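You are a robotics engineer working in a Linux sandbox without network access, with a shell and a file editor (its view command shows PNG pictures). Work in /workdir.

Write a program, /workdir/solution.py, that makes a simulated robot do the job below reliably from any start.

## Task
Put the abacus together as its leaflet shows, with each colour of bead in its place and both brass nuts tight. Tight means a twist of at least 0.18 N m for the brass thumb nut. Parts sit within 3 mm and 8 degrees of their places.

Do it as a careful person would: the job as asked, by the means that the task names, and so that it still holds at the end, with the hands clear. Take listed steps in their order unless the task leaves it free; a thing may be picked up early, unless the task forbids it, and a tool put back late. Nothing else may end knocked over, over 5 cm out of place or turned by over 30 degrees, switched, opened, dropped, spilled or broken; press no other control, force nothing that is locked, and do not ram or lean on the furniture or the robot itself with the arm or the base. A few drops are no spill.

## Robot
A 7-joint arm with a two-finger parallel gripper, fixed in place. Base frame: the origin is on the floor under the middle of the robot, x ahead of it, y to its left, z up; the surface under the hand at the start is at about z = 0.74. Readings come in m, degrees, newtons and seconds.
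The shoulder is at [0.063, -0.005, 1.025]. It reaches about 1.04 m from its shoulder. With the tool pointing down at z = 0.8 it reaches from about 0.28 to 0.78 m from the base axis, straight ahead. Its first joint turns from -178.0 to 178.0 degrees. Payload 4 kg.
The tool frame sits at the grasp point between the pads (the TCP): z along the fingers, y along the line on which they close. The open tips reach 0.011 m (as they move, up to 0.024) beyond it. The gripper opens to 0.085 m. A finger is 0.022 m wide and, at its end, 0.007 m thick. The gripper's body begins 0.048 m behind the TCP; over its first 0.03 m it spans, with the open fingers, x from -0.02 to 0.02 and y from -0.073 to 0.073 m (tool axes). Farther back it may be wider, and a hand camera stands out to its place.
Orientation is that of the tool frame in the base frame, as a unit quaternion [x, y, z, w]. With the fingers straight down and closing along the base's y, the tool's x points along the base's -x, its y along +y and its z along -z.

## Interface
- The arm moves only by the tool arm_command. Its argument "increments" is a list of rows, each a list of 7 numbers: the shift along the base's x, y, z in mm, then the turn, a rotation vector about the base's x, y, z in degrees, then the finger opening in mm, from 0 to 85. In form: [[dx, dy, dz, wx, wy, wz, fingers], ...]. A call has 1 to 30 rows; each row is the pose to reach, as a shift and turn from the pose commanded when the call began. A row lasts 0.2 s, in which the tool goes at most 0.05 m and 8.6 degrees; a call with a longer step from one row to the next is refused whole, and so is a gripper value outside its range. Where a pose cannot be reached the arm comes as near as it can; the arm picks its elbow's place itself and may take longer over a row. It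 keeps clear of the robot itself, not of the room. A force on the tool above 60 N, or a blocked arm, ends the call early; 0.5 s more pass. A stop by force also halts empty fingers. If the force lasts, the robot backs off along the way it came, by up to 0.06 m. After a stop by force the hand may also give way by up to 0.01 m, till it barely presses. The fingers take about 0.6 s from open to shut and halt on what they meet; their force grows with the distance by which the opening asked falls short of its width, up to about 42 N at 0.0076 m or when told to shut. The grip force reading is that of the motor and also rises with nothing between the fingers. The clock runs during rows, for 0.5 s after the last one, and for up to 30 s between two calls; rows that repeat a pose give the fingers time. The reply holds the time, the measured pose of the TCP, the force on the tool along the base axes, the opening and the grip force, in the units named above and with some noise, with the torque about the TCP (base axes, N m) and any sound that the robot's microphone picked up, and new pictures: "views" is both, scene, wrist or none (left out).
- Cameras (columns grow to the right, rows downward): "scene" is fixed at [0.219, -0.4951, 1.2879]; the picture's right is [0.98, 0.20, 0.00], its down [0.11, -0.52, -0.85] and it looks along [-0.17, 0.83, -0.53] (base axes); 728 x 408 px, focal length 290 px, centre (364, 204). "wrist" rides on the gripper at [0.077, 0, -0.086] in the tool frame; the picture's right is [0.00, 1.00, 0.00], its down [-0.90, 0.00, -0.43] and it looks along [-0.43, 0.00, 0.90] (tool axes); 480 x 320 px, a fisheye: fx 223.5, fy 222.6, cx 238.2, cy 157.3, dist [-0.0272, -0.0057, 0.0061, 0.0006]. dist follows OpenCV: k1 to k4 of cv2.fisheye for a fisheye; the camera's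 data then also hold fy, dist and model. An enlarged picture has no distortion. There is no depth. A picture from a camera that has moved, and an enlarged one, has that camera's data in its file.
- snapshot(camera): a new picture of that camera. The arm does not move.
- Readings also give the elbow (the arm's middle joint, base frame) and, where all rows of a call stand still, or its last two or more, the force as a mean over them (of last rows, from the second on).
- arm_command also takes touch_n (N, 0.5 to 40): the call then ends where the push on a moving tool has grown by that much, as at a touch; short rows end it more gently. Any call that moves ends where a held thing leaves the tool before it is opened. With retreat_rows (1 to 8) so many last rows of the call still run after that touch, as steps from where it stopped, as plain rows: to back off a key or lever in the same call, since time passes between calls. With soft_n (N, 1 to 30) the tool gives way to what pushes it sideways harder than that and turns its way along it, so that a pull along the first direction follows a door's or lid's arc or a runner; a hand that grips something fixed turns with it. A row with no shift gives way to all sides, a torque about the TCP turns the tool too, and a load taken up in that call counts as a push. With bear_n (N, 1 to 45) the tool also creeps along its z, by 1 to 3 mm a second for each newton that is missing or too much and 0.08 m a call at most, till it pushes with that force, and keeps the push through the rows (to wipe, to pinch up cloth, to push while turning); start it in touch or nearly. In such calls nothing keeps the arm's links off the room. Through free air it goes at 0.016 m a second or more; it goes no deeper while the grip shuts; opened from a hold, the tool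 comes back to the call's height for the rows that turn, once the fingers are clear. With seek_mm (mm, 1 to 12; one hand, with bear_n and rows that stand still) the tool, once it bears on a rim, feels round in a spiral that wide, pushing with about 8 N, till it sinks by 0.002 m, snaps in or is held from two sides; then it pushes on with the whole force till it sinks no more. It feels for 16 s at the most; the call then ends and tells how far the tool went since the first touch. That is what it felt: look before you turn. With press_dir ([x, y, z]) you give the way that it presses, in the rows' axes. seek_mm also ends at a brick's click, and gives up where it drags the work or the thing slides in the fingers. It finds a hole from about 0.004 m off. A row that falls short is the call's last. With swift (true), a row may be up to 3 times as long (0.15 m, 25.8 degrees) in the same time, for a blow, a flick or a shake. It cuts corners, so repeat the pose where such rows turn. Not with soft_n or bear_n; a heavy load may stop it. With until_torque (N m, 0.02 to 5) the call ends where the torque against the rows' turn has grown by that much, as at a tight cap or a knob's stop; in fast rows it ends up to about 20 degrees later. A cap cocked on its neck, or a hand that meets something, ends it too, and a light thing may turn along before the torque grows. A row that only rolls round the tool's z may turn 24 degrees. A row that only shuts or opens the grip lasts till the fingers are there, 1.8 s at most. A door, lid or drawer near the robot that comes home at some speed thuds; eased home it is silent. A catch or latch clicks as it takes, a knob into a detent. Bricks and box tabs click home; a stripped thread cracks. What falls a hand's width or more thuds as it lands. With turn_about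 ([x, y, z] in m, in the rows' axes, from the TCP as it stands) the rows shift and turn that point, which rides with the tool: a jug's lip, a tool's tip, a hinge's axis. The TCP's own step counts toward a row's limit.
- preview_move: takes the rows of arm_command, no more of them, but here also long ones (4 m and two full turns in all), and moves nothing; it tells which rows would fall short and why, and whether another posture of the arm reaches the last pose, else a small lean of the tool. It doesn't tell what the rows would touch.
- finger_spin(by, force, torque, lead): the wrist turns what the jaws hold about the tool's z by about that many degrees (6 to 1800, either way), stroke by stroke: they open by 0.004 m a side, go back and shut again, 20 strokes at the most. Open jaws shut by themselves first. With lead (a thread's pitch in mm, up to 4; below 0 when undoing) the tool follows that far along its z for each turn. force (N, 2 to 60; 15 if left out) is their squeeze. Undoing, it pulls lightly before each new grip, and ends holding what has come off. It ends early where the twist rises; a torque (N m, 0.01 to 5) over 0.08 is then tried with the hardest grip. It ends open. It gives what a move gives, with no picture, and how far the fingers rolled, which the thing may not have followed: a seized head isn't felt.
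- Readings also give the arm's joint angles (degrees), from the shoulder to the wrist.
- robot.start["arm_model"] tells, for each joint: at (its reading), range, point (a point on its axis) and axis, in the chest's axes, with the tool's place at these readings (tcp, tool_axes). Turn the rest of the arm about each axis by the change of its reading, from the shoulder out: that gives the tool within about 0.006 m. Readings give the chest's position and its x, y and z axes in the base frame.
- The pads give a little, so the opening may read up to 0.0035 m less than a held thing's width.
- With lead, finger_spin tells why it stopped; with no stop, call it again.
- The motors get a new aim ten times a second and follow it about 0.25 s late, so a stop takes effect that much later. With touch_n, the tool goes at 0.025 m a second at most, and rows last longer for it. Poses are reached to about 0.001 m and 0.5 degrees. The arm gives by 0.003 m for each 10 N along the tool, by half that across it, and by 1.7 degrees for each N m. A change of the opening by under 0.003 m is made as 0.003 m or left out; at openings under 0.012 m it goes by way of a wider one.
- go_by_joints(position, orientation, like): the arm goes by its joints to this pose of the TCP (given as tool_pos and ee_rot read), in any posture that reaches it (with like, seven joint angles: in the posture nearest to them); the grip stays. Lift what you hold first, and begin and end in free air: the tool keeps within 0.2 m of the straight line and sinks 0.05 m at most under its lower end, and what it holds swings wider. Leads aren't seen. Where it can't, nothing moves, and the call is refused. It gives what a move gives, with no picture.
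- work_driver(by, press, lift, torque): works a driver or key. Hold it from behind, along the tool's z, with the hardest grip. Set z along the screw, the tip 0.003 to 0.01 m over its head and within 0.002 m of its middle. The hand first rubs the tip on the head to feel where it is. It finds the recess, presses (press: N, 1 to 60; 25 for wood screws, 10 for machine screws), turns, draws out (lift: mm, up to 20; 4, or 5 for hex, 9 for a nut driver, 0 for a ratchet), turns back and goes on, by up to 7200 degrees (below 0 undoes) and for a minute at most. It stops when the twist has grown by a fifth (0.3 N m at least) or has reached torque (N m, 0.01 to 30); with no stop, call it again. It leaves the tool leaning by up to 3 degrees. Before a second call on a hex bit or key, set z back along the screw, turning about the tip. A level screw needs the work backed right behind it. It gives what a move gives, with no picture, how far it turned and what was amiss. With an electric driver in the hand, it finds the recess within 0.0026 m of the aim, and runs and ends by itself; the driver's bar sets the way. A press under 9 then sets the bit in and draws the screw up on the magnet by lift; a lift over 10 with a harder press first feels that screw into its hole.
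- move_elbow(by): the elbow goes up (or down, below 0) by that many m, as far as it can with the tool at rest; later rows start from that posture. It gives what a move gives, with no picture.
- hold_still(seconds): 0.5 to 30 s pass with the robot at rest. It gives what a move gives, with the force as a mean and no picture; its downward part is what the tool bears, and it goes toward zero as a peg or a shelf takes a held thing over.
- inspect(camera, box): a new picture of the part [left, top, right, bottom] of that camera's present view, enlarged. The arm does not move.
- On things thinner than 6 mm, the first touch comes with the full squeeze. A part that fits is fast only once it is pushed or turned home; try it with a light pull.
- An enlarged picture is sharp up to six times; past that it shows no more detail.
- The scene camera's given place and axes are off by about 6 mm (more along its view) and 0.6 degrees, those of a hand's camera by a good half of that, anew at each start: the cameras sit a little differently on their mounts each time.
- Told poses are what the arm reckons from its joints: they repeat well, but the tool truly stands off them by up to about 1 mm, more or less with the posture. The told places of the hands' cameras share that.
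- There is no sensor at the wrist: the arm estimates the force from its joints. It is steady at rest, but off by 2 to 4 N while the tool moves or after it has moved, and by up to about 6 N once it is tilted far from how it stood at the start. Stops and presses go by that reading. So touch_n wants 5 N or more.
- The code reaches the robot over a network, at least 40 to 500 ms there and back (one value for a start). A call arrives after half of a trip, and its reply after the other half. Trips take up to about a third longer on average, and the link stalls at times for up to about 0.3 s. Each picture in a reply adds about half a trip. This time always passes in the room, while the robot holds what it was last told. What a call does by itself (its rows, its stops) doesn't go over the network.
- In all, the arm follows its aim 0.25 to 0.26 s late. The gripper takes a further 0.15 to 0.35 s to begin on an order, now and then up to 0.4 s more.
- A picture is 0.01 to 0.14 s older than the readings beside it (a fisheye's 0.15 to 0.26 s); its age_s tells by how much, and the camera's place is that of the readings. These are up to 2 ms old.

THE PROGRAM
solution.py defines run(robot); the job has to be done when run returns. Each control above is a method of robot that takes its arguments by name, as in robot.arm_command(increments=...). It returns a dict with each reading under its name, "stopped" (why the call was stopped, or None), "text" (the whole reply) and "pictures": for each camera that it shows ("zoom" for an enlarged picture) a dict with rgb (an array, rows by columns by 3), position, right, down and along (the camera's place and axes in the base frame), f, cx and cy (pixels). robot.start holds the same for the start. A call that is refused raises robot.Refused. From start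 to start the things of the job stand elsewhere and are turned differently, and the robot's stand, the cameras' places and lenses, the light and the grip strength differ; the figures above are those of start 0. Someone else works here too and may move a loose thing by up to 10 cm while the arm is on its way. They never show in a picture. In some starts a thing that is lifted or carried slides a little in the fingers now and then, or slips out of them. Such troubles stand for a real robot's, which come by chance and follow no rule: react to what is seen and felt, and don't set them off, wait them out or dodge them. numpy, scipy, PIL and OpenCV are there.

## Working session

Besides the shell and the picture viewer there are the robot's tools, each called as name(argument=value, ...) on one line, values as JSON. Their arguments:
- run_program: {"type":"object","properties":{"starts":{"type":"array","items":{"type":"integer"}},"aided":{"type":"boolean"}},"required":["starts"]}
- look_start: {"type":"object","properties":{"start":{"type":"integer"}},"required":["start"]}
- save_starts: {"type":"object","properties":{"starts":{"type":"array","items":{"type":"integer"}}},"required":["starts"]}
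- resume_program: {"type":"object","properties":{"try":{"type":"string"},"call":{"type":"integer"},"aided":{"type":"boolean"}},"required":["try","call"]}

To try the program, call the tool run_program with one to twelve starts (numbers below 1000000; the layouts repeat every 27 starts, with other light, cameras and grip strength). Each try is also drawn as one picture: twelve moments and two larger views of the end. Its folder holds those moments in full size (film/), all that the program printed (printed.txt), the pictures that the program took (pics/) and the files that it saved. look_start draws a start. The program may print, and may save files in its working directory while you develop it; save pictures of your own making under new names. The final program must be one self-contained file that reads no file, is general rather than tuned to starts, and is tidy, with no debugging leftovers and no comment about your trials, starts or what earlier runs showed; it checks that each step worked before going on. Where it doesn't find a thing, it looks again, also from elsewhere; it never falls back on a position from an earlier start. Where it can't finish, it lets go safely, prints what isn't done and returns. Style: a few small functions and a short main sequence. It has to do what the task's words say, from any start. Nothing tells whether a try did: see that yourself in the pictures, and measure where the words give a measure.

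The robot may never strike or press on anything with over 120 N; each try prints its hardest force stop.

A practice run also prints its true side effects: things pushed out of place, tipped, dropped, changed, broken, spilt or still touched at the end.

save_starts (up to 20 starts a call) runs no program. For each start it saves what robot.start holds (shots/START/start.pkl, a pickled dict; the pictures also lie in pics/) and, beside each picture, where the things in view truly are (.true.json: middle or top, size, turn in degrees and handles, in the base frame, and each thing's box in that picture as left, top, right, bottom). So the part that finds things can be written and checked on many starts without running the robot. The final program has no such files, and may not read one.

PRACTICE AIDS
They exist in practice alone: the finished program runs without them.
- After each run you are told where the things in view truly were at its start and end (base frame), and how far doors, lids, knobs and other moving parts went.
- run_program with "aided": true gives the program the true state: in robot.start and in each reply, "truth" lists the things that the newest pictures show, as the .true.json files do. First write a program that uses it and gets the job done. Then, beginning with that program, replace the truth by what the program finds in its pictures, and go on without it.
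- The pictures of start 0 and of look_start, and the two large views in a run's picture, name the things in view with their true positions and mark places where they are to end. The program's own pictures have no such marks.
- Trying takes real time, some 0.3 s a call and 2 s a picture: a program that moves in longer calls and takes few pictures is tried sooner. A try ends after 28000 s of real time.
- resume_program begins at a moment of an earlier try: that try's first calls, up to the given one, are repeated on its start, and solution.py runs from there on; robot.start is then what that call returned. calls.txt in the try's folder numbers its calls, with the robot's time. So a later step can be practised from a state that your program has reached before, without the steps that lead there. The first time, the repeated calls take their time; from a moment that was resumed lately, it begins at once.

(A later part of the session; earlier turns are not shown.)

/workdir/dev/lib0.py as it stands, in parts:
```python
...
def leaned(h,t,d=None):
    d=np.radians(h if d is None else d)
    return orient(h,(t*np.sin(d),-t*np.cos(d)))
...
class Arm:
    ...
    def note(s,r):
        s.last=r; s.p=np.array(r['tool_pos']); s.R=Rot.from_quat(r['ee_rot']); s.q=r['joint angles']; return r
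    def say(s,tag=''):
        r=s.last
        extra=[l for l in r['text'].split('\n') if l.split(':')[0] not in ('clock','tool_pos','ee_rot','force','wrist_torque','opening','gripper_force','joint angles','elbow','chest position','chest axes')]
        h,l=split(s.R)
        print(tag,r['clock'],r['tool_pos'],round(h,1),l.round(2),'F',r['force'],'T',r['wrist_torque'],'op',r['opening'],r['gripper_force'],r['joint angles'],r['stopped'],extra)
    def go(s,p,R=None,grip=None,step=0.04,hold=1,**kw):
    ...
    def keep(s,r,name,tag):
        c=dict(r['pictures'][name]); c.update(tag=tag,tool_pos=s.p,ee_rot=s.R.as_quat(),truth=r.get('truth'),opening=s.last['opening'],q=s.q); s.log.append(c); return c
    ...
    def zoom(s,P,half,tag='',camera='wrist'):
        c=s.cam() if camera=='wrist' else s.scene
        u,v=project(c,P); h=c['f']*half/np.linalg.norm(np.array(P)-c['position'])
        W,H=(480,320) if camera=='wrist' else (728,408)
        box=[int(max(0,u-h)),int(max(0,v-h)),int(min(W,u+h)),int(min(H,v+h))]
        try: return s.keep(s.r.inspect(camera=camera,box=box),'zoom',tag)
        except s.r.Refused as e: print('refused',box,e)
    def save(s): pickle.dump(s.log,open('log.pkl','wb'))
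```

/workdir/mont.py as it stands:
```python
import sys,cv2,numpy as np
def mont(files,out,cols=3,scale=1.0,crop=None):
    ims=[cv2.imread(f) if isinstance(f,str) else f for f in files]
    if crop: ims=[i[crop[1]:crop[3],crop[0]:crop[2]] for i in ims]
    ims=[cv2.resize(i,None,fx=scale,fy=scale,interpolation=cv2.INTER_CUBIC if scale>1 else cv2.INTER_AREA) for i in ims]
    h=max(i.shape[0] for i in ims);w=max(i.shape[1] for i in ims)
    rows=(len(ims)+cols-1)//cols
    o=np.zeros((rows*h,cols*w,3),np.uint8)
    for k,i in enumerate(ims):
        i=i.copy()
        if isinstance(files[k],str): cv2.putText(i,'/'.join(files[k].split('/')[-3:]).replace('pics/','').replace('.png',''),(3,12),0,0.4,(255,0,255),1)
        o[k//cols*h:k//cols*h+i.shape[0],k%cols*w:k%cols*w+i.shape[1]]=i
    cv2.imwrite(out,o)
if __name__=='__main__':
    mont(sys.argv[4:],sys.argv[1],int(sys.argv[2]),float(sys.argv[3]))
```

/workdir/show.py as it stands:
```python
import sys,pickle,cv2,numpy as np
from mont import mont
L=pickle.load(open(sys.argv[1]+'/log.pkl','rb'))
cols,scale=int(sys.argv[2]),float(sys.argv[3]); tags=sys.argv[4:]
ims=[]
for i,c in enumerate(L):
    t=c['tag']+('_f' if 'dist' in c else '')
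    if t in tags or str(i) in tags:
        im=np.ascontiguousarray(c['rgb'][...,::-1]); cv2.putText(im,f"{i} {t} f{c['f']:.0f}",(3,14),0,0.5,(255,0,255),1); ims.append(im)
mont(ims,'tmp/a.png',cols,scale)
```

```bash
cd /workdir; cat >> dev/lib0.py <<'E'
    def rows(s,rows,tag='rows',**kw):
        r=s.note(s.r.arm_command(increments=[[*map(float,x),s.grip] for x in rows],**kw)); s.say(tag); return r
    def shift(s,d,step=2,hold=0,**kw):
        d=np.array(d,float); n=int(min(28,max(1,np.ceil(np.linalg.norm(d)/step))))
        return s.rows([[*(d*min(1,(i+1)/n)),0,0,0] for i in range(n+hold)],'shift',**kw)
    def settle(s,p,R):
        for i in range(8):
            e=np.r_[(p-s.p)*1000,(R*s.R.inv()).as_rotvec(degrees=True)]
            print('   settle',e.round(2))
            if i and np.linalg.norm(e[:2])<.35 and np.linalg.norm(e[3:])<.15: break
            e[:3]*=.6
            s.note(s.r.arm_command(increments=[[*map(float,x),s.grip] for x in (e+[0,0,4,0,0,5],e,e)]))
E
cat dev/lib0.py - > solution.py <<'E'
def run(robot):
    a=Arm(robot); a.scene=robot.start['pictures']['scene']
    F=np.array([0.5137,0.3220,0.7485]); Y=-44.85; y=np.radians(Y); u=np.array([np.cos(y),np.sin(y),0]); n=np.array([.7071,.7071,0])
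    Z=np.array([0,0,1.0]); R=leaned(Y,0)
    def box(b,tag): a.keep(robot.inspect(camera='wrist',box=b),'zoom',tag)
    a.go([0.40,0.20,1.08],leaned(45,0))
    for name,c,h,top,seat,offs in (('beam',[.2589,.602,.7485],38.34,.202,.132,(3,2.3,1.6,1,0)),('bar',[.7544,.2019,.7485],-44.85,.210,.188,(2.5,2,1.5,1,.5,0))):
        c=np.array(c); print('==',name)
        a.go(c+Z*.26-n*.06,leaned(h,0),grip=44); a.go(c+Z*.07,hold=2); box([110,0,366,256],'pre')
        a.go(c+Z*.0275,touch_n=8); a.go(a.p,grip=0,hold=3); dz=a.p[2]-c[2]; box([110,0,366,256],'hand'); a.go(c+Z*.1);a.go(c+Z*.28-n*.06)
        a.go(F+Z*.27+n*.05,R,hold=2); box([110,0,366,256],'hand')
        for off in offs:
            print('-- offset',off)
            P=F+Z*(top+dz+.004)+n*off/1000; a.go(P,R); a.settle(P,R)
            r=a.shift([0,0,-12],1,touch_n=8)
            if not r['stopped']: break
            a.shift([0,0,6])
        box([110,0,366,256],'in')
        a.shift([0,0,(F[2]+seat+dz-a.p[2])*1000-4],3,touch_n=12); print('height',a.p[2]-dz-F[2]); a.zoom(F+Z*.15,.13,'side','scene')
        a.go(a.p,grip=40,hold=4); a.go(F+Z*.27); box([110,0,366,256],'after')
    c=np.array([.4274,.202,.7485]); print('== nut')
    a.go(c+Z*.27,R,grip=42); a.go(c+Z*.07,hold=2); a.zoom(c+Z*.008,.03,'pre')
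    a.go(c+Z*.0285,touch_n=8); a.go(a.p,grip=0,hold=3); dz=a.p[2]-c[2]; a.go(c+Z*.28)
    S=F+u*.098; a.go(S+Z*.27+n*.04,R,hold=2); a.zoom(a.p-Z*.02,.03,'hand');box([110,0,366,256],'hand')
    for off in (4,3,2,1.5,1,0):
        print('-- offset',off)
        P=S+Z*(.21+dz+.004)+n*off/1000; a.go(P,R); a.settle(P,R)
        r=a.shift([0,0,-12],.6,touch_n=8); print('height',a.p[2]-dz-F[2])
        if off: a.shift([0,0,6])
    a.zoom(S+Z*.21,.05,'side','scene')
    for i in range(3):
        r=a.note(robot.finger_spin(by=1080,force=15,torque=0.25,lead=1.0)); a.say('spin'); print('height',a.p[2]-dz-F[2]); a.zoom(S+Z*.21,.05,'side','scene'); print(r.keys())
    a.grip=45; a.shift([0,0,40],10); box([110,0,366,256],'after')
    a.save()
E
```

```text
(no output)
```

run_program(starts=[0], aided=true)

```text
start 0: the program ran to its end; ended at 402 s after 136 calls; force stops 0; side effects: none; picture: runs/007_start0/film.png
truly, at the start (base frame, m): abacus frame middle [0.514, 0.322, 0.854], turned -45.0 degrees; brown bead middle [0.289, 0.384, 0.759], turned 99.0 degrees; yellow bead middle [0.619, -0.063, 0.759], turned -48.0 degrees; brown bead middle [0.525, 0.111, 0.759], turned 64.0 degrees; brown bead middle [0.351, 0.423, 0.759], turned -131.0 degrees; yellow bead middle [0.312, 0.502, 0.759], turned 87.0 degrees; brown bead middle [0.377, 0.18, 0.759], turned 121.0 degrees; brown bead middle [0.3, 0.252, 0.759], turned -35.0 degrees; yellow bead middle [0.507, 0.045, 0.759], turned 18.0 degrees; brown bead middle [0.667, 0.161, 0.759], turned 153.0 degrees; brown bead middle [0.24, 0.435, 0.759], turned -21.0 degrees; yellow bead middle [0.818, 0.24, 0.75], turned 79.0 degrees; brown bead middle [0.43, 0.595, 0.759], turned -37.0 degrees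; red bead middle [0.684, 0.036, 0.759], turned 119.0 degrees; red bead middle [0.174, 0.375, 0.759], turned 81.0 degrees; red bead middle [0.724, 0.105, 0.759], turned -62.0 degrees
truly, at the end (base frame, m): abacus frame middle [0.515, 0.32, 0.854], turned -45.0 degrees; brown bead middle [0.289, 0.384, 0.759], turned 99.0 degrees; yellow bead middle [0.619, -0.063, 0.759], turned -48.0 degrees; brown bead middle [0.525, 0.111, 0.759], turned 64.0 degrees; brown bead middle [0.351, 0.423, 0.759], turned -131.0 degrees; yellow bead middle [0.312, 0.502, 0.759], turned 87.0 degrees; brown bead middle [0.377, 0.18, 0.759], turned 121.0 degrees; brown bead middle [0.3, 0.252, 0.759], turned -35.0 degrees; yellow bead middle [0.507, 0.045, 0.759], turned 18.0 degrees; brown bead middle [0.667, 0.161, 0.759], turned 153.0 degrees; brown bead middle [0.239, 0.435, 0.759], turned -21.0 degrees; yellow bead middle [0.818, 0.24, 0.75], turned 79.0 degrees; brown bead middle [0.43, 0.595, 0.759], turned -37.0 degrees; red bead middle [0.684, 0.036, 0.759], turned 119.0 degrees; red bead middle [0.174, 0.376, 0.759], turned 81.0 degrees; red bead middle [0.724, 0.105, 0.759], turned -62.0 degrees
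0.0, -250.0]"]
   settle [-0.02  0.29  0.2  -0.    0.    0.18]
   settle [-0.12  0.29  0.2  -0.    0.   -0.08]
shift 212.6 [0.5835, 0.2523, 0.9869] -44.9 [ 0.11 -0.04] F [0.7, 0.0, 1.1] T [-0.03, -0.02, -0.01] op 0.026 42.1 [47.3, 45.5, 50.1, 60.6, -33.2, 86.9, -50.2] stopped in row 16: the force on the tool changed by as much as was asked; the commanded pose now lies on the row's line, as far along as the tool got ["joints allow a turn about the tool's z of: [140.0, -250.0]", "stopped in row 16: the force on the tool changed by as much as was asked; the commanded pose now lies on the row's line, as far along as the tool got"]
height 0.20940000000000003
spin 275.1 [0.5841, 0.2509, 0.9843] -165.4 [0.45 0.06] F [-0.7, -0.4, -0.1] T [0.23, -0.19, 0.05] op 0.0389 0.0 [43.5, 43.4, 40.7, 60.7, -27.2, 84.4, -173.9] None ['mean force: [-0.53, -0.51, -0.1]', 'fingers rolled: 840.0', 'strokes: 6']
height 0.20679999999999998
dict_keys(['stopped', 'text', 'clock', 'tool_pos', 'ee_rot', 'force', 'mean force', 'wrist_torque', 'opening', 'gripper_force', 'joint angles', 'elbow', 'chest position', 'chest axes', 'fingers rolled', 'strokes', 'truth', 'pictures'])
spin 347.6 [0.5842, 0.2511, 0.9826] -155.8 [-0.19 -0.74] F [-0.9, -0.4, 0.6] T [-0.07, -0.25, -0.12] op 0.0389 0.1 [41.9, 42.1, 35.1, 61.6, -22.5, 82.0, -167.0] None ['mean force: [-0.7, -0.41, 0.43]', 'fingers rolled: 890.0', 'strokes: 6']
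height 0.20510000000000006
dict_keys(['stopped', 'text', 'clock', 'tool_pos', 'ee_rot', 'force', 'mean force', 'wrist_torque', 'opening', 'gripper_force', 'joint angles', 'elbow', 'chest position', 'chest axes', 'fingers rolled', 'strokes', 'truth', 'pictures'])
spin 399.2 [0.5838, 0.2506, 0.9817] 2.7 [ 0.13 -0.68] F [-1.1, 0.5, -0.1] T [-0.13, -0.24, -0.2] op 0.0389 0.1 [24.9, 39.7, -1.2, 60.9, 1.0, 78.8, -23.3] the twist at the wrist rose to the torque asked for ['mean force: [-1.23, 0.43, -0.11]', 'fingers rolled: 440.0', 'strokes: 5', 'stopped: the twist at the wrist rose to the torque asked for']
height 0.20420000000000005
dict_keys(['stopped', 'text', 'clock', 'tool_pos', 'ee_rot', 'force', 'mean force', 'wrist_torque', 'opening', 'gripper_force', 'joint angles', 'elbow', 'chest position', 'chest axes', 'fingers rolled', 'strokes', 'truth', 'pictures'])
shift 401.3 [0.5837, 0.2503, 1.022] 2.7 [ 0.13 -0.68] F [-0.1, -1.4, -2.0] T [0.14, -0.08, -0.08] op 0.0449 0.0 [25.0, 38.7, -1.2, 55.2, 0.9, 85.4, -23.2] None ["joints allow a turn about the tool's z of: [170.0, -220.0]"]
```

```bash
cd /workdir; cat > clean.sh <<'E'
sed -E -e 's/"joints allow[^]]*\]",?//' -e 's/the force on the tool changed[^"[]*//g' -e 's/\[(-?[0-9.]+, ){6}-?[0-9.]+\]//' -e "s/'mean force[^]]*\]',?//" -e 's/ +/ /g' -e 's/None \[ ?\]//' -e 's/\[ "stopped in row [0-9]+: "\]//' $1
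E
sh clean.sh runs/007_start0/printed.txt | grep -v "^go" | cut -c1-600; python3 show.py runs/007_start0 6 0.6 pre hand in after; cp tmp/a.png tmp/b.png;  python3 show.py runs/007_start0 3 0.7 side
```

```text
== beam
-- offset 3
 settle [ 0.52 -0.68 -0.2 0.11 -0.04 0.07]
 settle [ 0.02 -0.58 -0.2 -0.02 0.26 -0.29]
 settle [-0.28 -0.08 0.4 0.34 -0.39 -0.03]
 settle [ 0.22 0.22 0.2 -0.32 0.13 0.07]
 settle [ 0.02 0.32 0.6 -0.04 -0.11 -0.08]
shift 33.5 [0.5158, 0.3239, 0.9771] -45.0 [0.3 0.12] F [-0.2, -0.7, 1.5] T [0.15, 0.07, -0.08] op 0.024 42.1 stopped in row 11: 
shift 34.9 [0.5157, 0.3239, 0.9834] -44.9 [0.15 0.06] F [-0.2, -0.9, -2.7] T [0.1, -0.09, -0.19] op 0.024 41.4 
-- offset 2.3
 settle [-0.87 -0.17 0.5 0.26 0.02 0.07]
 settle [-0.47 -0.17 0. -0.15 -0.06 0.07]
 settle [0.63 0.33 0.2 0.26 0.02 0.07]
 settle [ 0.13 -0.47 0.1 -0.19 -0.17 -0.08]
 settle [ 0.33 0.43 0.3 -0.12 0.3 -0.18]
 settle [ 0.13 -0.37 -0.4 0.06 -0.15 -0.03]
 settle [-0.27 0.43 -0.4 -0.11 0.04 0.18]
 settle [-0.77 -0.27 0.2 0.11 -0.04 -0.29]
shift 50.6 [0.5156, 0.3233, 0.9761] -45.0 [ 0.36 -0.03] F [-0.8, -0.6, 8.4] T [0.31, 0.15, -0.13] op 0.024 41.4 
shift 53.7 [0.5148, 0.3226, 0.9556] -44.8 [0.04 0.11] F [-0.5, -1.6, 0.8] T [0.11, -0.07, -0.07] op 0.024 41.9 stopped in row 9: 
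height 0.17879999999999996
== bar
-- offset 2.5
 settle [ 0.07 0.07 -0.3 -0.17 0.19 -0.08]
 settle [-0.13 0.07 0.1 -0.11 0.04 0.33]
 settle [-0.13 -0.33 0. 0.26 0.02 -0.08]
 settle [-0.03 0.17 0.2 -0.26 -0.02 -0.18]
 settle [ 0.07 0.07 -0.3 0.15 0.06 0.33]
 settle [-0.03 -0.03 0. 0.15 0.06 -0.29]
 settle [-0.03 -0.33 0.6 -0.09 -0.21 0.18]
 settle [-0.33 0.77 -0.2 -0.09 -0.21 -0.08]
shift 93.6 [0.5158, 0.3233, 0.9801] -44.9 [ 0.11 -0.04] F [1.1, -0.6, 5.8] T [0.22, 0.06, -0.01] op 0.024 42.2 
shift 96.0 [0.5159, 0.3225, 0.9758] -45.0 [ 0.11 -0.04] F [0.8, -2.4, 1.8] T [-0.05, 0.02, -0.01] op 0.024 42.0 stopped in row 6: 
height 0.1995
== nut
-- offset 4
 settle [ 0.41 0.61 -0.4 -0.04 -0.11 0.07]
 settle [ 0.21 -0.19 0.5 -0.04 -0.11 -0.33]
 settle [ 0.11 -0.09 -0. 0.04 0.11 0.33]
 settle [-0.09 0.21 0.2 -0.06 0.15 -0.18]
 settle [-0.59 0.41 0.1 -0.04 -0.11 -0.08]
 settle [ 0.61 -0.49 -0.6 -0. 0. -0.18]
 settle [-0.29 -0.29 -0. -0. 0. 0.33]
 settle [ 0.61 0.31 0.3 -0. 0. -0.18]
shift 131.9 [0.5863, 0.2546, 0.9869] -45.2 [0. 0.] F [-0.9, -1.7, 0.9] T [0.0, -0.13, -0.08] op 0.026 41.8 stopped in row 15: 
height 0.20940000000000003
shift 133.3 [0.5865, 0.2553, 0.9936] -45.0 [ 0.11 -0.04] F [-1.0, 0.3, -2.1] T [0.13, -0.14, -0.29] op 0.026 42.0 
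-- offset 3
 settle [-0.2 -0.09 0.2 -0. 0. 0.18]
 settle [ 0.3 0.21 0.2 -0.11 0.04 -0.29]
 settle [ 0.3 -0.29 0.4 0.53 -0.22 0.18]
 settle [-0.1 -0.19 -0.2 -0.12 0.3 -0.08]
 settle [-0.1 0.11 -0.1 0.06 -0.15 0.07]
 settle [ 0.2 -0.19 0.7 -0.04 -0.11 -0.18]
 settle [-0.2 0.11 -0.3 -0.04 -0.11 0.18]
 settle [-0.2 -0.19 -0. -0.02 0.26 -0.08]
shift 150.4 [0.5859, 0.2538, 0.9866] -44.8 [-0.17 0.19] F [-1.2, -2.4, -0.4] T [-0.07, -0.3, -0.16] op 0.026 41.9 stopped in row 18: 
height 0.20910000000000006
shift 151.8 [0.5857, 0.2553, 0.9926] -44.7 [-0.06 0.15] F [0.2, -0.4, -1.6] T [0.15, 0.02, 0.09] op 0.026 41.6 
-- offset 2
 settle [ 0.49 0.4 -0.2 -0.11 0.04 0.33]
 settle [ 0.49 0.5 0.5 -0.11 0.04 -0.29]
 settle [ 0.09 -0.4 -0.2 -0.11 0.04 0.33]
 settle [ 0.19 0.2 0.2 0.45 0.19 -0.18]
 settle [-0.01 0.4 -0. -0.07 -0.47 -0.18]
 settle [-0.31 -0.4 -0. -0.12 0.3 0.07]
 settle [-0.51 -0. -0. -0.09 -0.21 0.18]
 settle [ 0.39 -0.3 -0.5 0.04 0.11 -0.29]
shift 168.6 [0.5853, 0.2538, 0.9866] -45.0 [-0.04 -0.11] F [1.1, -0.3, 0.7] T [0.2, -0.04, -0.06] op 0.026 41.7 stopped in row 17: 
height 0.20910000000000006
shift 170.0 [0.5844, 0.2543, 0.9926] -45.0 [ 0.11 -0.04] F [-0.2, 0.4, -1.2] T [0.01, -0.18, 0.05] op 0.026 42.2 
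-- offset 1.5
 settle [-0.36 0.65 0.3 0.04 0.11 0.18]
 settle [ 0.14 0.05 -0.2 0.08 -0.4 -0.33]
 settle [-0.26 -0.05 0.2 -0.06 0.15 -0.08]
 settle [ 0.04 -0.35 -0.4 -0.06 0.15 0.07]
 settle [ 0.14 0.05 -0.1 -0.06 0.15 0.33]
 settle [-0.36 -0.65 0.3 0.12 -0.3 -0.29]
 settle [-0.26 0.75 -0.2 0.04 0.11 0.33]
 settle [ 0.34 -0.25 0.6 -0.06 0.15 0.07]
shift 186.5 [0.5845, 0.2534, 0.9867] -44.8 [-0.06 0.15] F [-0.1, -0.6, 1.7] T [0.14, -0.06, 0.01] op 0.026 41.6 stopped in row 17: 
height 0.20920000000000005
shift 187.9 [0.5843, 0.2534, 0.9929] -44.8 [-0.02 0.26] F [0.6, -0.3, -0.4] T [0.07, -0.16, -0.04] op 0.026 41.2 
-- offset 1
 settle [ 0.38 -0.41 -0.2 -0.02 0.26 0.07]
 settle [ 0.68 -0.01 0.3 0.12 -0.3 -0.29]
 settle [-0.42 -0.31 0.7 0.13 0.32 0.07]
 settle [-0.32 -0.21 -0.7 -0.24 -0.27 0.07]
 settle [ 0.08 0.09 -0.2 0.13 0.32 -0.08]
 settle [-0.32 -0.01 0.5 -0.19 -0.17 0.33]
 settle [-0.12 -0.01 -0.1 0.21 -0.09 -0.18]
 settle [-0.22 -0.01 -0.1 -0.11 0.04 -0.18]
shift 204.7 [0.5842, 0.2531, 0.9869] -44.7 [-0.09 -0.21] F [-0.4, -0.7, 0.6] T [0.16, -0.23, 0.04] op 0.026 42.2 stopped in row 17: 
height 0.20940000000000003
shift 206.1 [0.5835, 0.2542, 0.9931] -44.7 [-0.04 -0.11] F [0.0, 0.7, -0.7] T [-0.03, 0.0, 0.12] op 0.026 41.9 
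-- offset 0
 settle [-0.02 0.29 0.2 -0. 0. 0.18]
 settle [-0.12 0.29 0.2 -0. 0. -0.08]
shift 212.6 [0.5835, 0.2523, 0.9869] -44.9 [ 0.11 -0.04] F [0.7, 0.0, 1.1] T [-0.03, -0.02, -0.01] op 0.026 42.1 stopped in row 16: 
height 0.20940000000000003
spin 275.1 [0.5841, 0.2509, 0.9843] -165.4 [0.45 0.06] F [-0.7, -0.4, -0.1] T [0.23, -0.19, 0.05] op 0.0389 0.0 None [ 'fingers rolled: 840.0', 'strokes: 6']
height 0.20679999999999998
dict_keys(['stopped', 'text', 'clock', 'tool_pos', 'ee_rot', 'force', 'mean force', 'wrist_torque', 'opening', 'gripper_force', 'joint angles', 'elbow', 'chest position', 'chest axes', 'fingers rolled', 'strokes', 'truth', 'pictures'])
spin 347.6 [0.5842, 0.2511, 0.9826] -155.8 [-0.19 -0.74] F [-0.9, -0.4, 0.6] T [-0.07, -0.25, -0.12] op 0.0389 0.1 None [ 'fingers rolled: 890.0', 'strokes: 6']
height 0.20510000000000006
dict_keys(['stopped', 'text', 'clock', 'tool_pos', 'ee_rot', 'force', 'mean force', 'wrist_torque', 'opening', 'gripper_force', 'joint angles', 'elbow', 'chest position', 'chest axes', 'fingers rolled', 'strokes', 'truth', 'pictures'])
spin 399.2 [0.5838, 0.2506, 0.9817] 2.7 [ 0.13 -0.68] F [-1.1, 0.5, -0.1] T [-0.13, -0.24, -0.2] op 0.0389 0.1 the twist at the wrist rose to the torque asked for [ 'fingers rolled: 440.0', 'strokes: 5', 'stopped: the twist at the wrist rose to the torque asked for']
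height 0.20420000000000005
dict_keys(['stopped', 'text', 'clock', 'tool_pos', 'ee_rot', 'force', 'mean force', 'wrist_torque', 'opening', 'gripper_force', 'joint angles', 'elbow', 'chest position', 'chest axes', 'fingers rolled', 'strokes', 'truth', 'pictures'])
shift 401.3 [0.5837, 0.2503, 1.022] 2.7 [ 0.13 -0.68] F [-0.1, -1.4, -2.0] T [0.14, -0.08, -0.08] op 0.0449 0.0 
```

View /workdir/tmp/a.png

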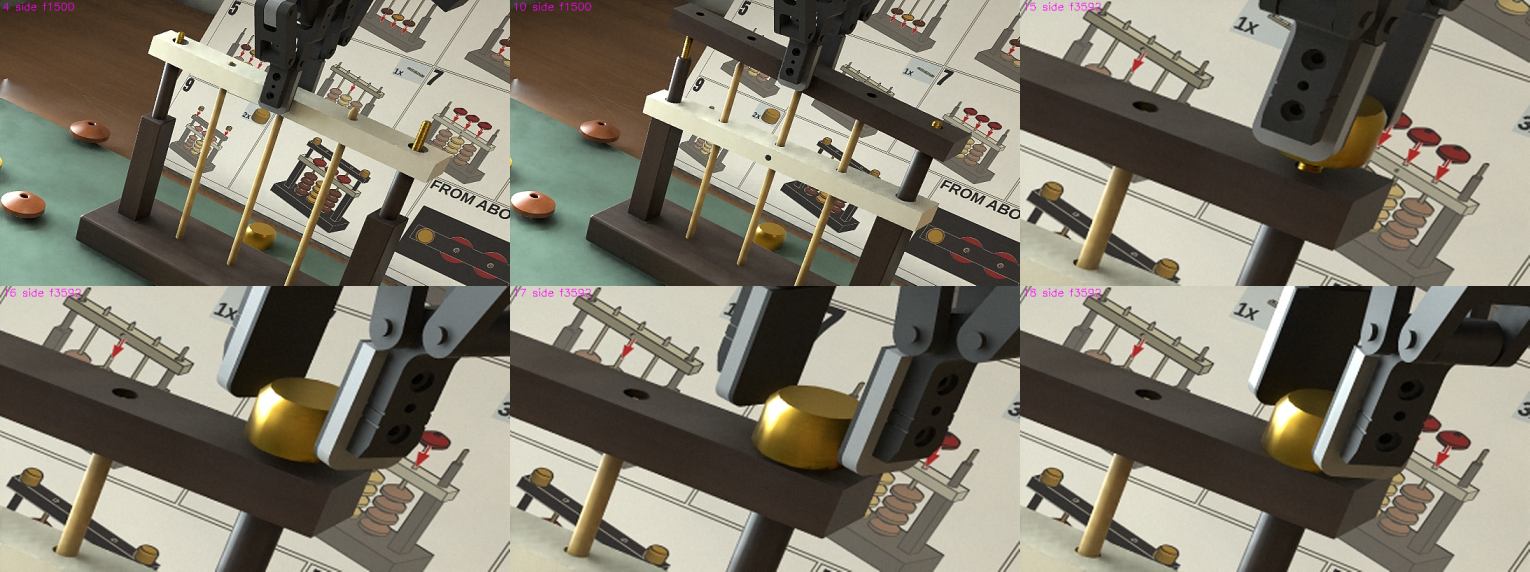

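View /workdir/tmp/b.png

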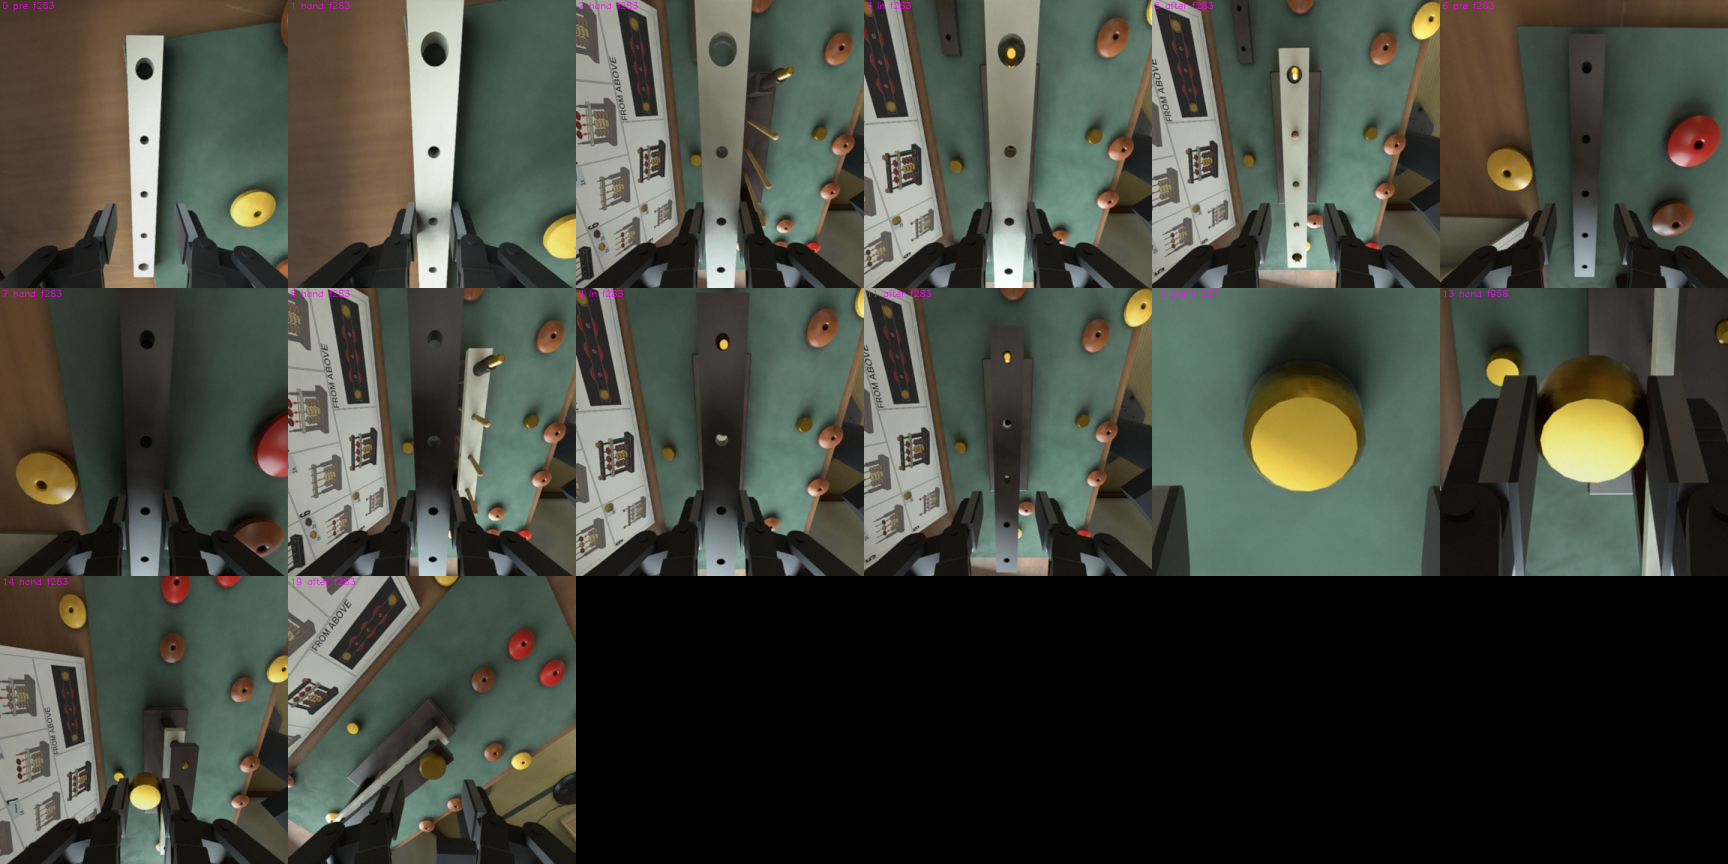

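```bash
cd /workdir; tail -9 runs/007_start0/calls.txt; cat dev/lib0.py - > solution.py <<'E'
def run(robot):
    a=Arm(robot); a.grip=0
    def box(b,tag): return a.keep(robot.inspect(camera='wrist',box=b),'zoom',tag)
    def tr():
        t=robot.snapshot(camera='wrist')['truth']; print('TRUTH',[(x['name'],x['centre'],x['yaw']) for x in t if 'bead' not in x['name']])
    a.rows([[0]*6]*4); tr()
    for d in [3]*14+[-3]*28:
        a.rows([[0,0,0,0,0,d]]*3,'turn %d'%d)
        if d<0 and a.last['clock']%3<1: tr()
    a.grip=40; a.rows([[0]*6]*4); tr()
E
```

```text
128 212.9 s inspect
129 275.1 s finger_spin
130 275.4 s inspect
131 347.6 s finger_spin
132 347.9 s inspect
133 399.2 s finger_spin
134 399.6 s inspect
135 401.3 s arm_command
136 401.6 s inspect
```

resume_program(try="007_start0", call=133, aided=true)

```text
start 0: the program ran to its end; ended at 467 s after 56 calls; force stops 0; side effects: none; picture: runs/008_start0/film.png
truly, at the start (base frame, m): abacus frame middle [0.514, 0.322, 0.854], turned -45.0 degrees; brown bead middle [0.289, 0.384, 0.759], turned 99.0 degrees; yellow bead middle [0.619, -0.063, 0.759], turned -48.0 degrees; brown bead middle [0.525, 0.111, 0.759], turned 64.0 degrees; brown bead middle [0.351, 0.423, 0.759], turned -131.0 degrees; yellow bead middle [0.312, 0.502, 0.759], turned 87.0 degrees; brown bead middle [0.377, 0.18, 0.759], turned 121.0 degrees; brown bead middle [0.3, 0.252, 0.759], turned -35.0 degrees; yellow bead middle [0.507, 0.045, 0.759], turned 18.0 degrees; brown bead middle [0.667, 0.161, 0.759], turned 153.0 degrees; brown bead middle [0.24, 0.435, 0.759], turned -21.0 degrees; yellow bead middle [0.818, 0.24, 0.75], turned 79.0 degrees; brown bead middle [0.43, 0.595, 0.759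], turned -37.0 degrees; red bead middle [0.684, 0.036, 0.759], turned 119.0 degrees; red bead middle [0.174, 0.375, 0.759], turned 81.0 degrees; red bead middle [0.724, 0.105, 0.759], turned -62.0 degrees
truly, at the end (base frame, m): abacus frame middle [0.515, 0.32, 0.854], turned -45.0 degrees; brown bead middle [0.289, 0.384, 0.759], turned 99.0 degrees; yellow bead middle [0.619, -0.063, 0.759], turned -48.0 degrees; brown bead middle [0.525, 0.111, 0.759], turned 64.0 degrees; brown bead middle [0.351, 0.423, 0.759], turned -131.0 degrees; yellow bead middle [0.312, 0.502, 0.759], turned 87.0 degrees; brown bead middle [0.377, 0.18, 0.759], turned 121.0 degrees; brown bead middle [0.3, 0.252, 0.759], turned -35.0 degrees; yellow bead middle [0.507, 0.045, 0.759], turned 18.0 degrees; brown bead middle [0.667, 0.161, 0.759], turned 153.0 degrees; brown bead middle [0.239, 0.435, 0.759], turned -21.0 degrees; yellow bead middle [0.818, 0.24, 0.75], turned 79.0 degrees; brown bead middle [0.43, 0.595, 0.759], turned -37.0 degrees; red bead middle [0.684, 0.036, 0.759], turned 119.0 degrees; red bead middle [0.174, 0.376, 0.759], turned 81.0 degrees; red bead middle [0.724, 0.105, 0.759], turned -62.0 degrees
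 454.1 [0.5843, 0.2507, 0.9818] -17.9 [ 0.1  -0.83] F [0.2, -0.8, 1.4] T [0.03, 0.06, 0.38] op 0.0256 41.5 [27.3, 39.6, 3.6, 61.0, -2.0, 78.8, -42.0] None ['mean force: [0.04, -0.75, 1.27]', "joints allow a turn about the tool's z of: [150.0, -240.0]"]
turn -3 455.5 [0.5843, 0.2507, 0.9818] -20.7 [ 0.1  -0.72] F [0.1, -0.6, 0.9] T [0.23, 0.04, 0.29] op 0.0256 41.8 [27.6, 39.6, 4.2, 61.0, -2.4, 78.8, -44.6] None ['mean force: [0.24, -0.66, 0.76]', "joints allow a turn about the tool's z of: [150.0, -250.0]"]
turn -3 456.9 [0.5844, 0.2506, 0.9818] -23.7 [-0.05 -0.81] F [-0.2, -0.6, 0.3] T [0.19, -0.1, 0.2] op 0.026 41.7 [27.9, 39.6, 4.9, 61.1, -2.8, 78.8, -47.2] None ['mean force: [-0.19, -0.65, 0.3]', "joints allow a turn about the tool's z of: [140.0, -250.0]"]
TRUTH [('abacus frame', [0.515, 0.32, 0.854], -45.0)]
turn -3 458.7 [0.5843, 0.2506, 0.9818] -26.7 [-0.05 -0.7 ] F [-1.1, -0.8, 0.6] T [0.2, -0.25, 0.22] op 0.026 42.0 [28.3, 39.6, 5.6, 61.1, -3.3, 78.8, -50.0] None ['mean force: [-1.04, -0.91, 0.36]', "joints allow a turn about the tool's z of: [140.0, -250.0]"]
turn -3 460.0 [0.5843, 0.2506, 0.9818] -29.7 [-0.07 -0.69] F [-0.7, 0.1, 0.6] T [0.01, -0.06, 0.06] op 0.026 41.5 [28.6, 39.6, 6.3, 61.1, -3.7, 78.9, -52.7] None ['mean force: [-0.72, 0.02, 0.69]', "joints allow a turn about the tool's z of: [140.0, -260.0]"]
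turn -3 461.4 [0.5844, 0.2505, 0.9818] -33.1 [-0.12 -0.8 ] F [-0.2, -0.2, 0.6] T [0.0, -0.11, -0.04] op 0.026 42.2 [29.0, 39.6, 7.1, 61.1, -4.2, 78.9, -55.8] None ['mean force: [-0.14, -0.18, 0.34]', "joints allow a turn about the tool's z of: [140.0, -260.0]"]
turn -3 462.8 [0.5843, 0.2505, 0.9818] -35.9 [-0.14 -0.8 ] F [-0.5, -0.3, 1.0] T [0.18, -0.03, -0.05] op 0.0256 41.7 [29.3, 39.6, 7.7, 61.1, -4.6, 78.9, -58.4] None ['mean force: [-0.24, -0.26, 0.9]', "joints allow a turn about the tool's z of: [130.0, -260.0]"]
TRUTH [('abacus frame', [0.515, 0.32, 0.854], -45.0)]
turn -3 464.5 [0.5844, 0.2503, 0.9816] -39.0 [-0.16 -0.79] F [-0.4, -1.2, 0.7] T [0.46, -0.14, -0.06] op 0.0256 41.8 [29.7, 39.6, 8.5, 61.1, -5.0, 79.0, -61.2] None ['mean force: [-0.33, -1.02, 0.82]', "joints allow a turn about the tool's z of: [130.0, -260.0]"]
rows 466.5 [0.5839, 0.2505, 0.9815] -39.3 [-0.37 -0.35] F [0.4, -1.2, 0.1] T [0.27, 0.03, 0.02] op 0.0396 0.0 [29.7, 39.9, 8.5, 60.5, -5.1, 79.7, -61.5] None ['mean force: [0.41, -1.26, 0.18]', "joints allow a turn about the tool's z of: [130.0, -260.0]"]
TRUTH [('abacus frame', [0.515, 0.32, 0.854], -45.0)]
```

```bash
cd /workdir; sh clean.sh runs/008*/printed.txt | sed -E 's/\[0\.58[^]]*\]//' | cut -c1-150
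```

```text
rows 401.7  2.6 [ 0.13 -0.68] F [-1.3, 0.3, -0.1] T [-0.03, -0.26, -0.24] op 0.0256 42.0 
TRUTH [('abacus frame', [0.515, 0.32, 0.854], -45.0)]
turn 3 403.6  5.3 [ 0.15 -0.68] F [-1.2, 0.6, -0.3] T [-0.03, -0.24, -0.33] op 0.0256 41.4 
turn 3 404.9  8.1 [ 0.16 -0.68] F [-1.3, 0.7, 0.3] T [-0.12, -0.37, -0.33] op 0.0256 41.4 
turn 3 406.4  11.3 [ 0.18 -0.67] F [-2.0, 0.7, 0.2] T [0.12, -0.23, -0.52] op 0.0256 41.6 
turn 3 407.8  14.3 [ 0.2 -0.67] F [-1.7, 0.7, -0.3] T [0.33, -0.4, -0.15] op 0.0256 42.0 
turn 3 409.2  17.7 [ 0.22 -0.66] F [-1.1, 0.3, -0.4] T [0.02, -0.33, -0.06] op 0.0256 41.9 
turn 3 410.6  20.7 [ 0.24 -0.66] F [-0.7, -0.1, 0.9] T [-0.03, -0.34, 0.05] op 0.0256 41.3 
turn 3 412.0  23.5 [ 0.14 -0.67] F [-0.7, -0.8, 0.3] T [0.38, -0.09, -0.15] op 0.0256 41.6 
turn 3 413.3  26.7 [ 0.38 -0.62] F [-1.4, -0.1, 0.1] T [0.23, -0.26, -0.03] op 0.0256 41.9 
turn 3 414.8  29.7 [ 0.4 -0.61] F [-0.2, 0.4, -0.2] T [-0.03, -0.45, -0.27] op 0.0256 42.0 
turn 3 416.2  32.8 [ 0.41 -0.6 ] F [-0.5, 0.5, 1.3] T [0.12, -0.01, -0.02] op 0.0256 42.2 
turn 3 417.5  35.6 [ 0.43 -0.58] F [-0.6, -0.1, 0.3] T [0.2, -0.2, -0.25] op 0.0256 41.4 
turn 3 418.9  38.7 [ 0.44 -0.57] F [-0.2, 0.8, 0.6] T [-0.04, 0.0, -0.25] op 0.0256 41.8 
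turn 3 420.3  41.8 [ 0.46 -0.56] F [-0.5, -0.4, 0.1] T [0.14, 0.06, -0.25] op 0.0256 42.3 
turn 3 421.7  44.5 [ 0.47 -0.55] F [-1.2, 0.0, 0.3] T [0.28, -0.45, -0.22] op 0.0256 41.9 
turn -3 423.1  41.7 [ 0.46 -0.56] F [-0.7, 0.4, 0.1] T [0.1, -0.23, -0.1] op 0.0256 41.5 
TRUTH [('abacus frame', [0.515, 0.32, 0.854], -45.0)]
turn -3 424.9  38.6 [ 0.44 -0.57] F [-0.8, 0.1, 0.1] T [0.12, -0.36, -0.06] op 0.0256 42.2 
turn -3 426.2  35.7 [ 0.43 -0.58] F [-1.0, -0.9, 0.1] T [0.24, -0.24, -0.3] op 0.0256 41.7 
TRUTH [('abacus frame', [0.515, 0.32, 0.854], -45.0)]
turn -3 428.1  32.9 [ 0.41 -0.59] F [0.1, -1.4, -0.6] T [0.23, -0.1, -0.2] op 0.0256 41.8 
turn -3 429.6  29.8 [ 0.4 -0.61] F [1.0, -1.3, 0.6] T [0.23, 0.01, -0.21] op 0.0256 41.7 
TRUTH [('abacus frame', [0.515, 0.32, 0.854], -45.0)]
turn -3 431.4  26.6 [ 0.38 -0.62] F [1.2, -1.4, 0.7] T [0.09, 0.02, -0.2] op 0.0256 41.4 
turn -3 432.8  23.5 [ 0.36 -0.63] F [0.2, -0.6, 0.8] T [0.12, -0.1, -0.34] op 0.0256 41.4 
TRUTH [('abacus frame', [0.515, 0.32, 0.854], -45.0)]
turn -3 434.7  20.8 [ 0.35 -0.63] F [0.0, -0.7, 0.4] T [0.2, -0.17, -0.23] op 0.0256 42.9 
turn -3 436.1  17.8 [ 0.33 -0.64] F [-0.1, -1.6, -0.1] T [0.32, -0.11, -0.14] op 0.0256 41.7 
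turn -3 437.5  15.2 [ 0.32 -0.65] F [-0.9, -0.9, -0.2] T [0.31, -0.15, -0.01] op 0.0256 41.5 
turn -3 438.9  12.2 [ 0.41 -0.65] F [-0.5, -1.1, 0.6] T [0.3, -0.17, 0.06] op 0.0256 41.2 
TRUTH [('abacus frame', [0.515, 0.32, 0.854], -45.0)]
turn -3 440.7  9.3 [ 0.28 -0.67] F [-0.2, -0.4, 0.7] T [0.09, -0.13, 0.22] op 0.0256 41.3 
turn -3 442.1  6.1 [ 0.27 -0.67] F [-0.9, -0.7, 1.2] T [0.21, -0.27, 0.27] op 0.0256 41.6 
turn -3 443.4  3.4 [ 0.25 -0.68] F [-0.9, -0.9, 0.6] T [0.06, -0.17, 0.24] op 0.0256 41.5 
turn -3 444.8  0.2 [ 0.23 -0.69] F [-0.9, -1.9, 0.4] T [0.29, -0.22, 0.12] op 0.0256 41.7 
TRUTH [('abacus frame', [0.515, 0.32, 0.854], -45.0)]
turn -3 446.6  -2.6 [ 0.21 -0.69] F [-0.9, -0.5, 0.9] T [0.17, -0.25, 0.21] op 0.026 42.1 
turn -3 448.0  -5.8 [ 0.08 -0.69] F [-0.6, -0.7, 0.5] T [0.03, -0.06, 0.22] op 0.026 41.5 
turn -3 449.4  -8.9 [ 0.06 -0.69] F [-0.9, -0.3, -0.3] T [0.15, -0.14, 0.17] op 0.026 41.9 
turn -3 450.8  -12.1 [ 0.16 -0.71] F [-0.9, -1.3, 0.1] T [0.13, -0.29, -0.19] op 0.0256 41.3 
TRUTH [('abacus frame', [0.515, 0.32, 0.854], -45.0)]
turn -3 452.7  -14.7 [ 0.14 -0.71] F [-0.7, -0.5, 0.2] T [-0.15, -0.3, 0.14] op 0.0256 42.5 
turn -3 454.1  -17.9 [ 0.1 -0.83] F [0.2, -0.8, 1.4] T [0.03, 0.06, 0.38] op 0.0256 41.5 
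turn -3 455.5  -20.7 [ 0.1 -0.72] F [0.1, -0.6, 0.9] T [0.23, 0.04, 0.29] op 0.0256 41.8 
turn -3 456.9  -23.7 [-0.05 -0.81] F [-0.2, -0.6, 0.3] T [0.19, -0.1, 0.2] op 0.026 41.7 
TRUTH [('abacus frame', [0.515, 0.32, 0.854], -45.0)]
turn -3 458.7  -26.7 [-0.05 -0.7 ] F [-1.1, -0.8, 0.6] T [0.2, -0.25, 0.22] op 0.026 42.0 
turn -3 460.0  -29.7 [-0.07 -0.69] F [-0.7, 0.1, 0.6] T [0.01, -0.06, 0.06] op 0.026 41.5 
turn -3 461.4  -33.1 [-0.12 -0.8 ] F [-0.2, -0.2, 0.6] T [0.0, -0.11, -0.04] op 0.026 42.2 
turn -3 462.8  -35.9 [-0.14 -0.8 ] F [-0.5, -0.3, 1.0] T [0.18, -0.03, -0.05] op 0.0256 41.7 
TRUTH [('abacus frame', [0.515, 0.32, 0.854], -45.0)]
turn -3 464.5  -39.0 [-0.16 -0.79] F [-0.4, -1.2, 0.7] T [0.46, -0.14, -0.06] op 0.0256 41.8 
rows 466.5  -39.3 [-0.37 -0.35] F [0.4, -1.2, 0.1] T [0.27, 0.03, 0.02] op 0.0396 0.0 
TRUTH [('abacus frame', [0.515, 0.32, 0.854], -45.0)]
```

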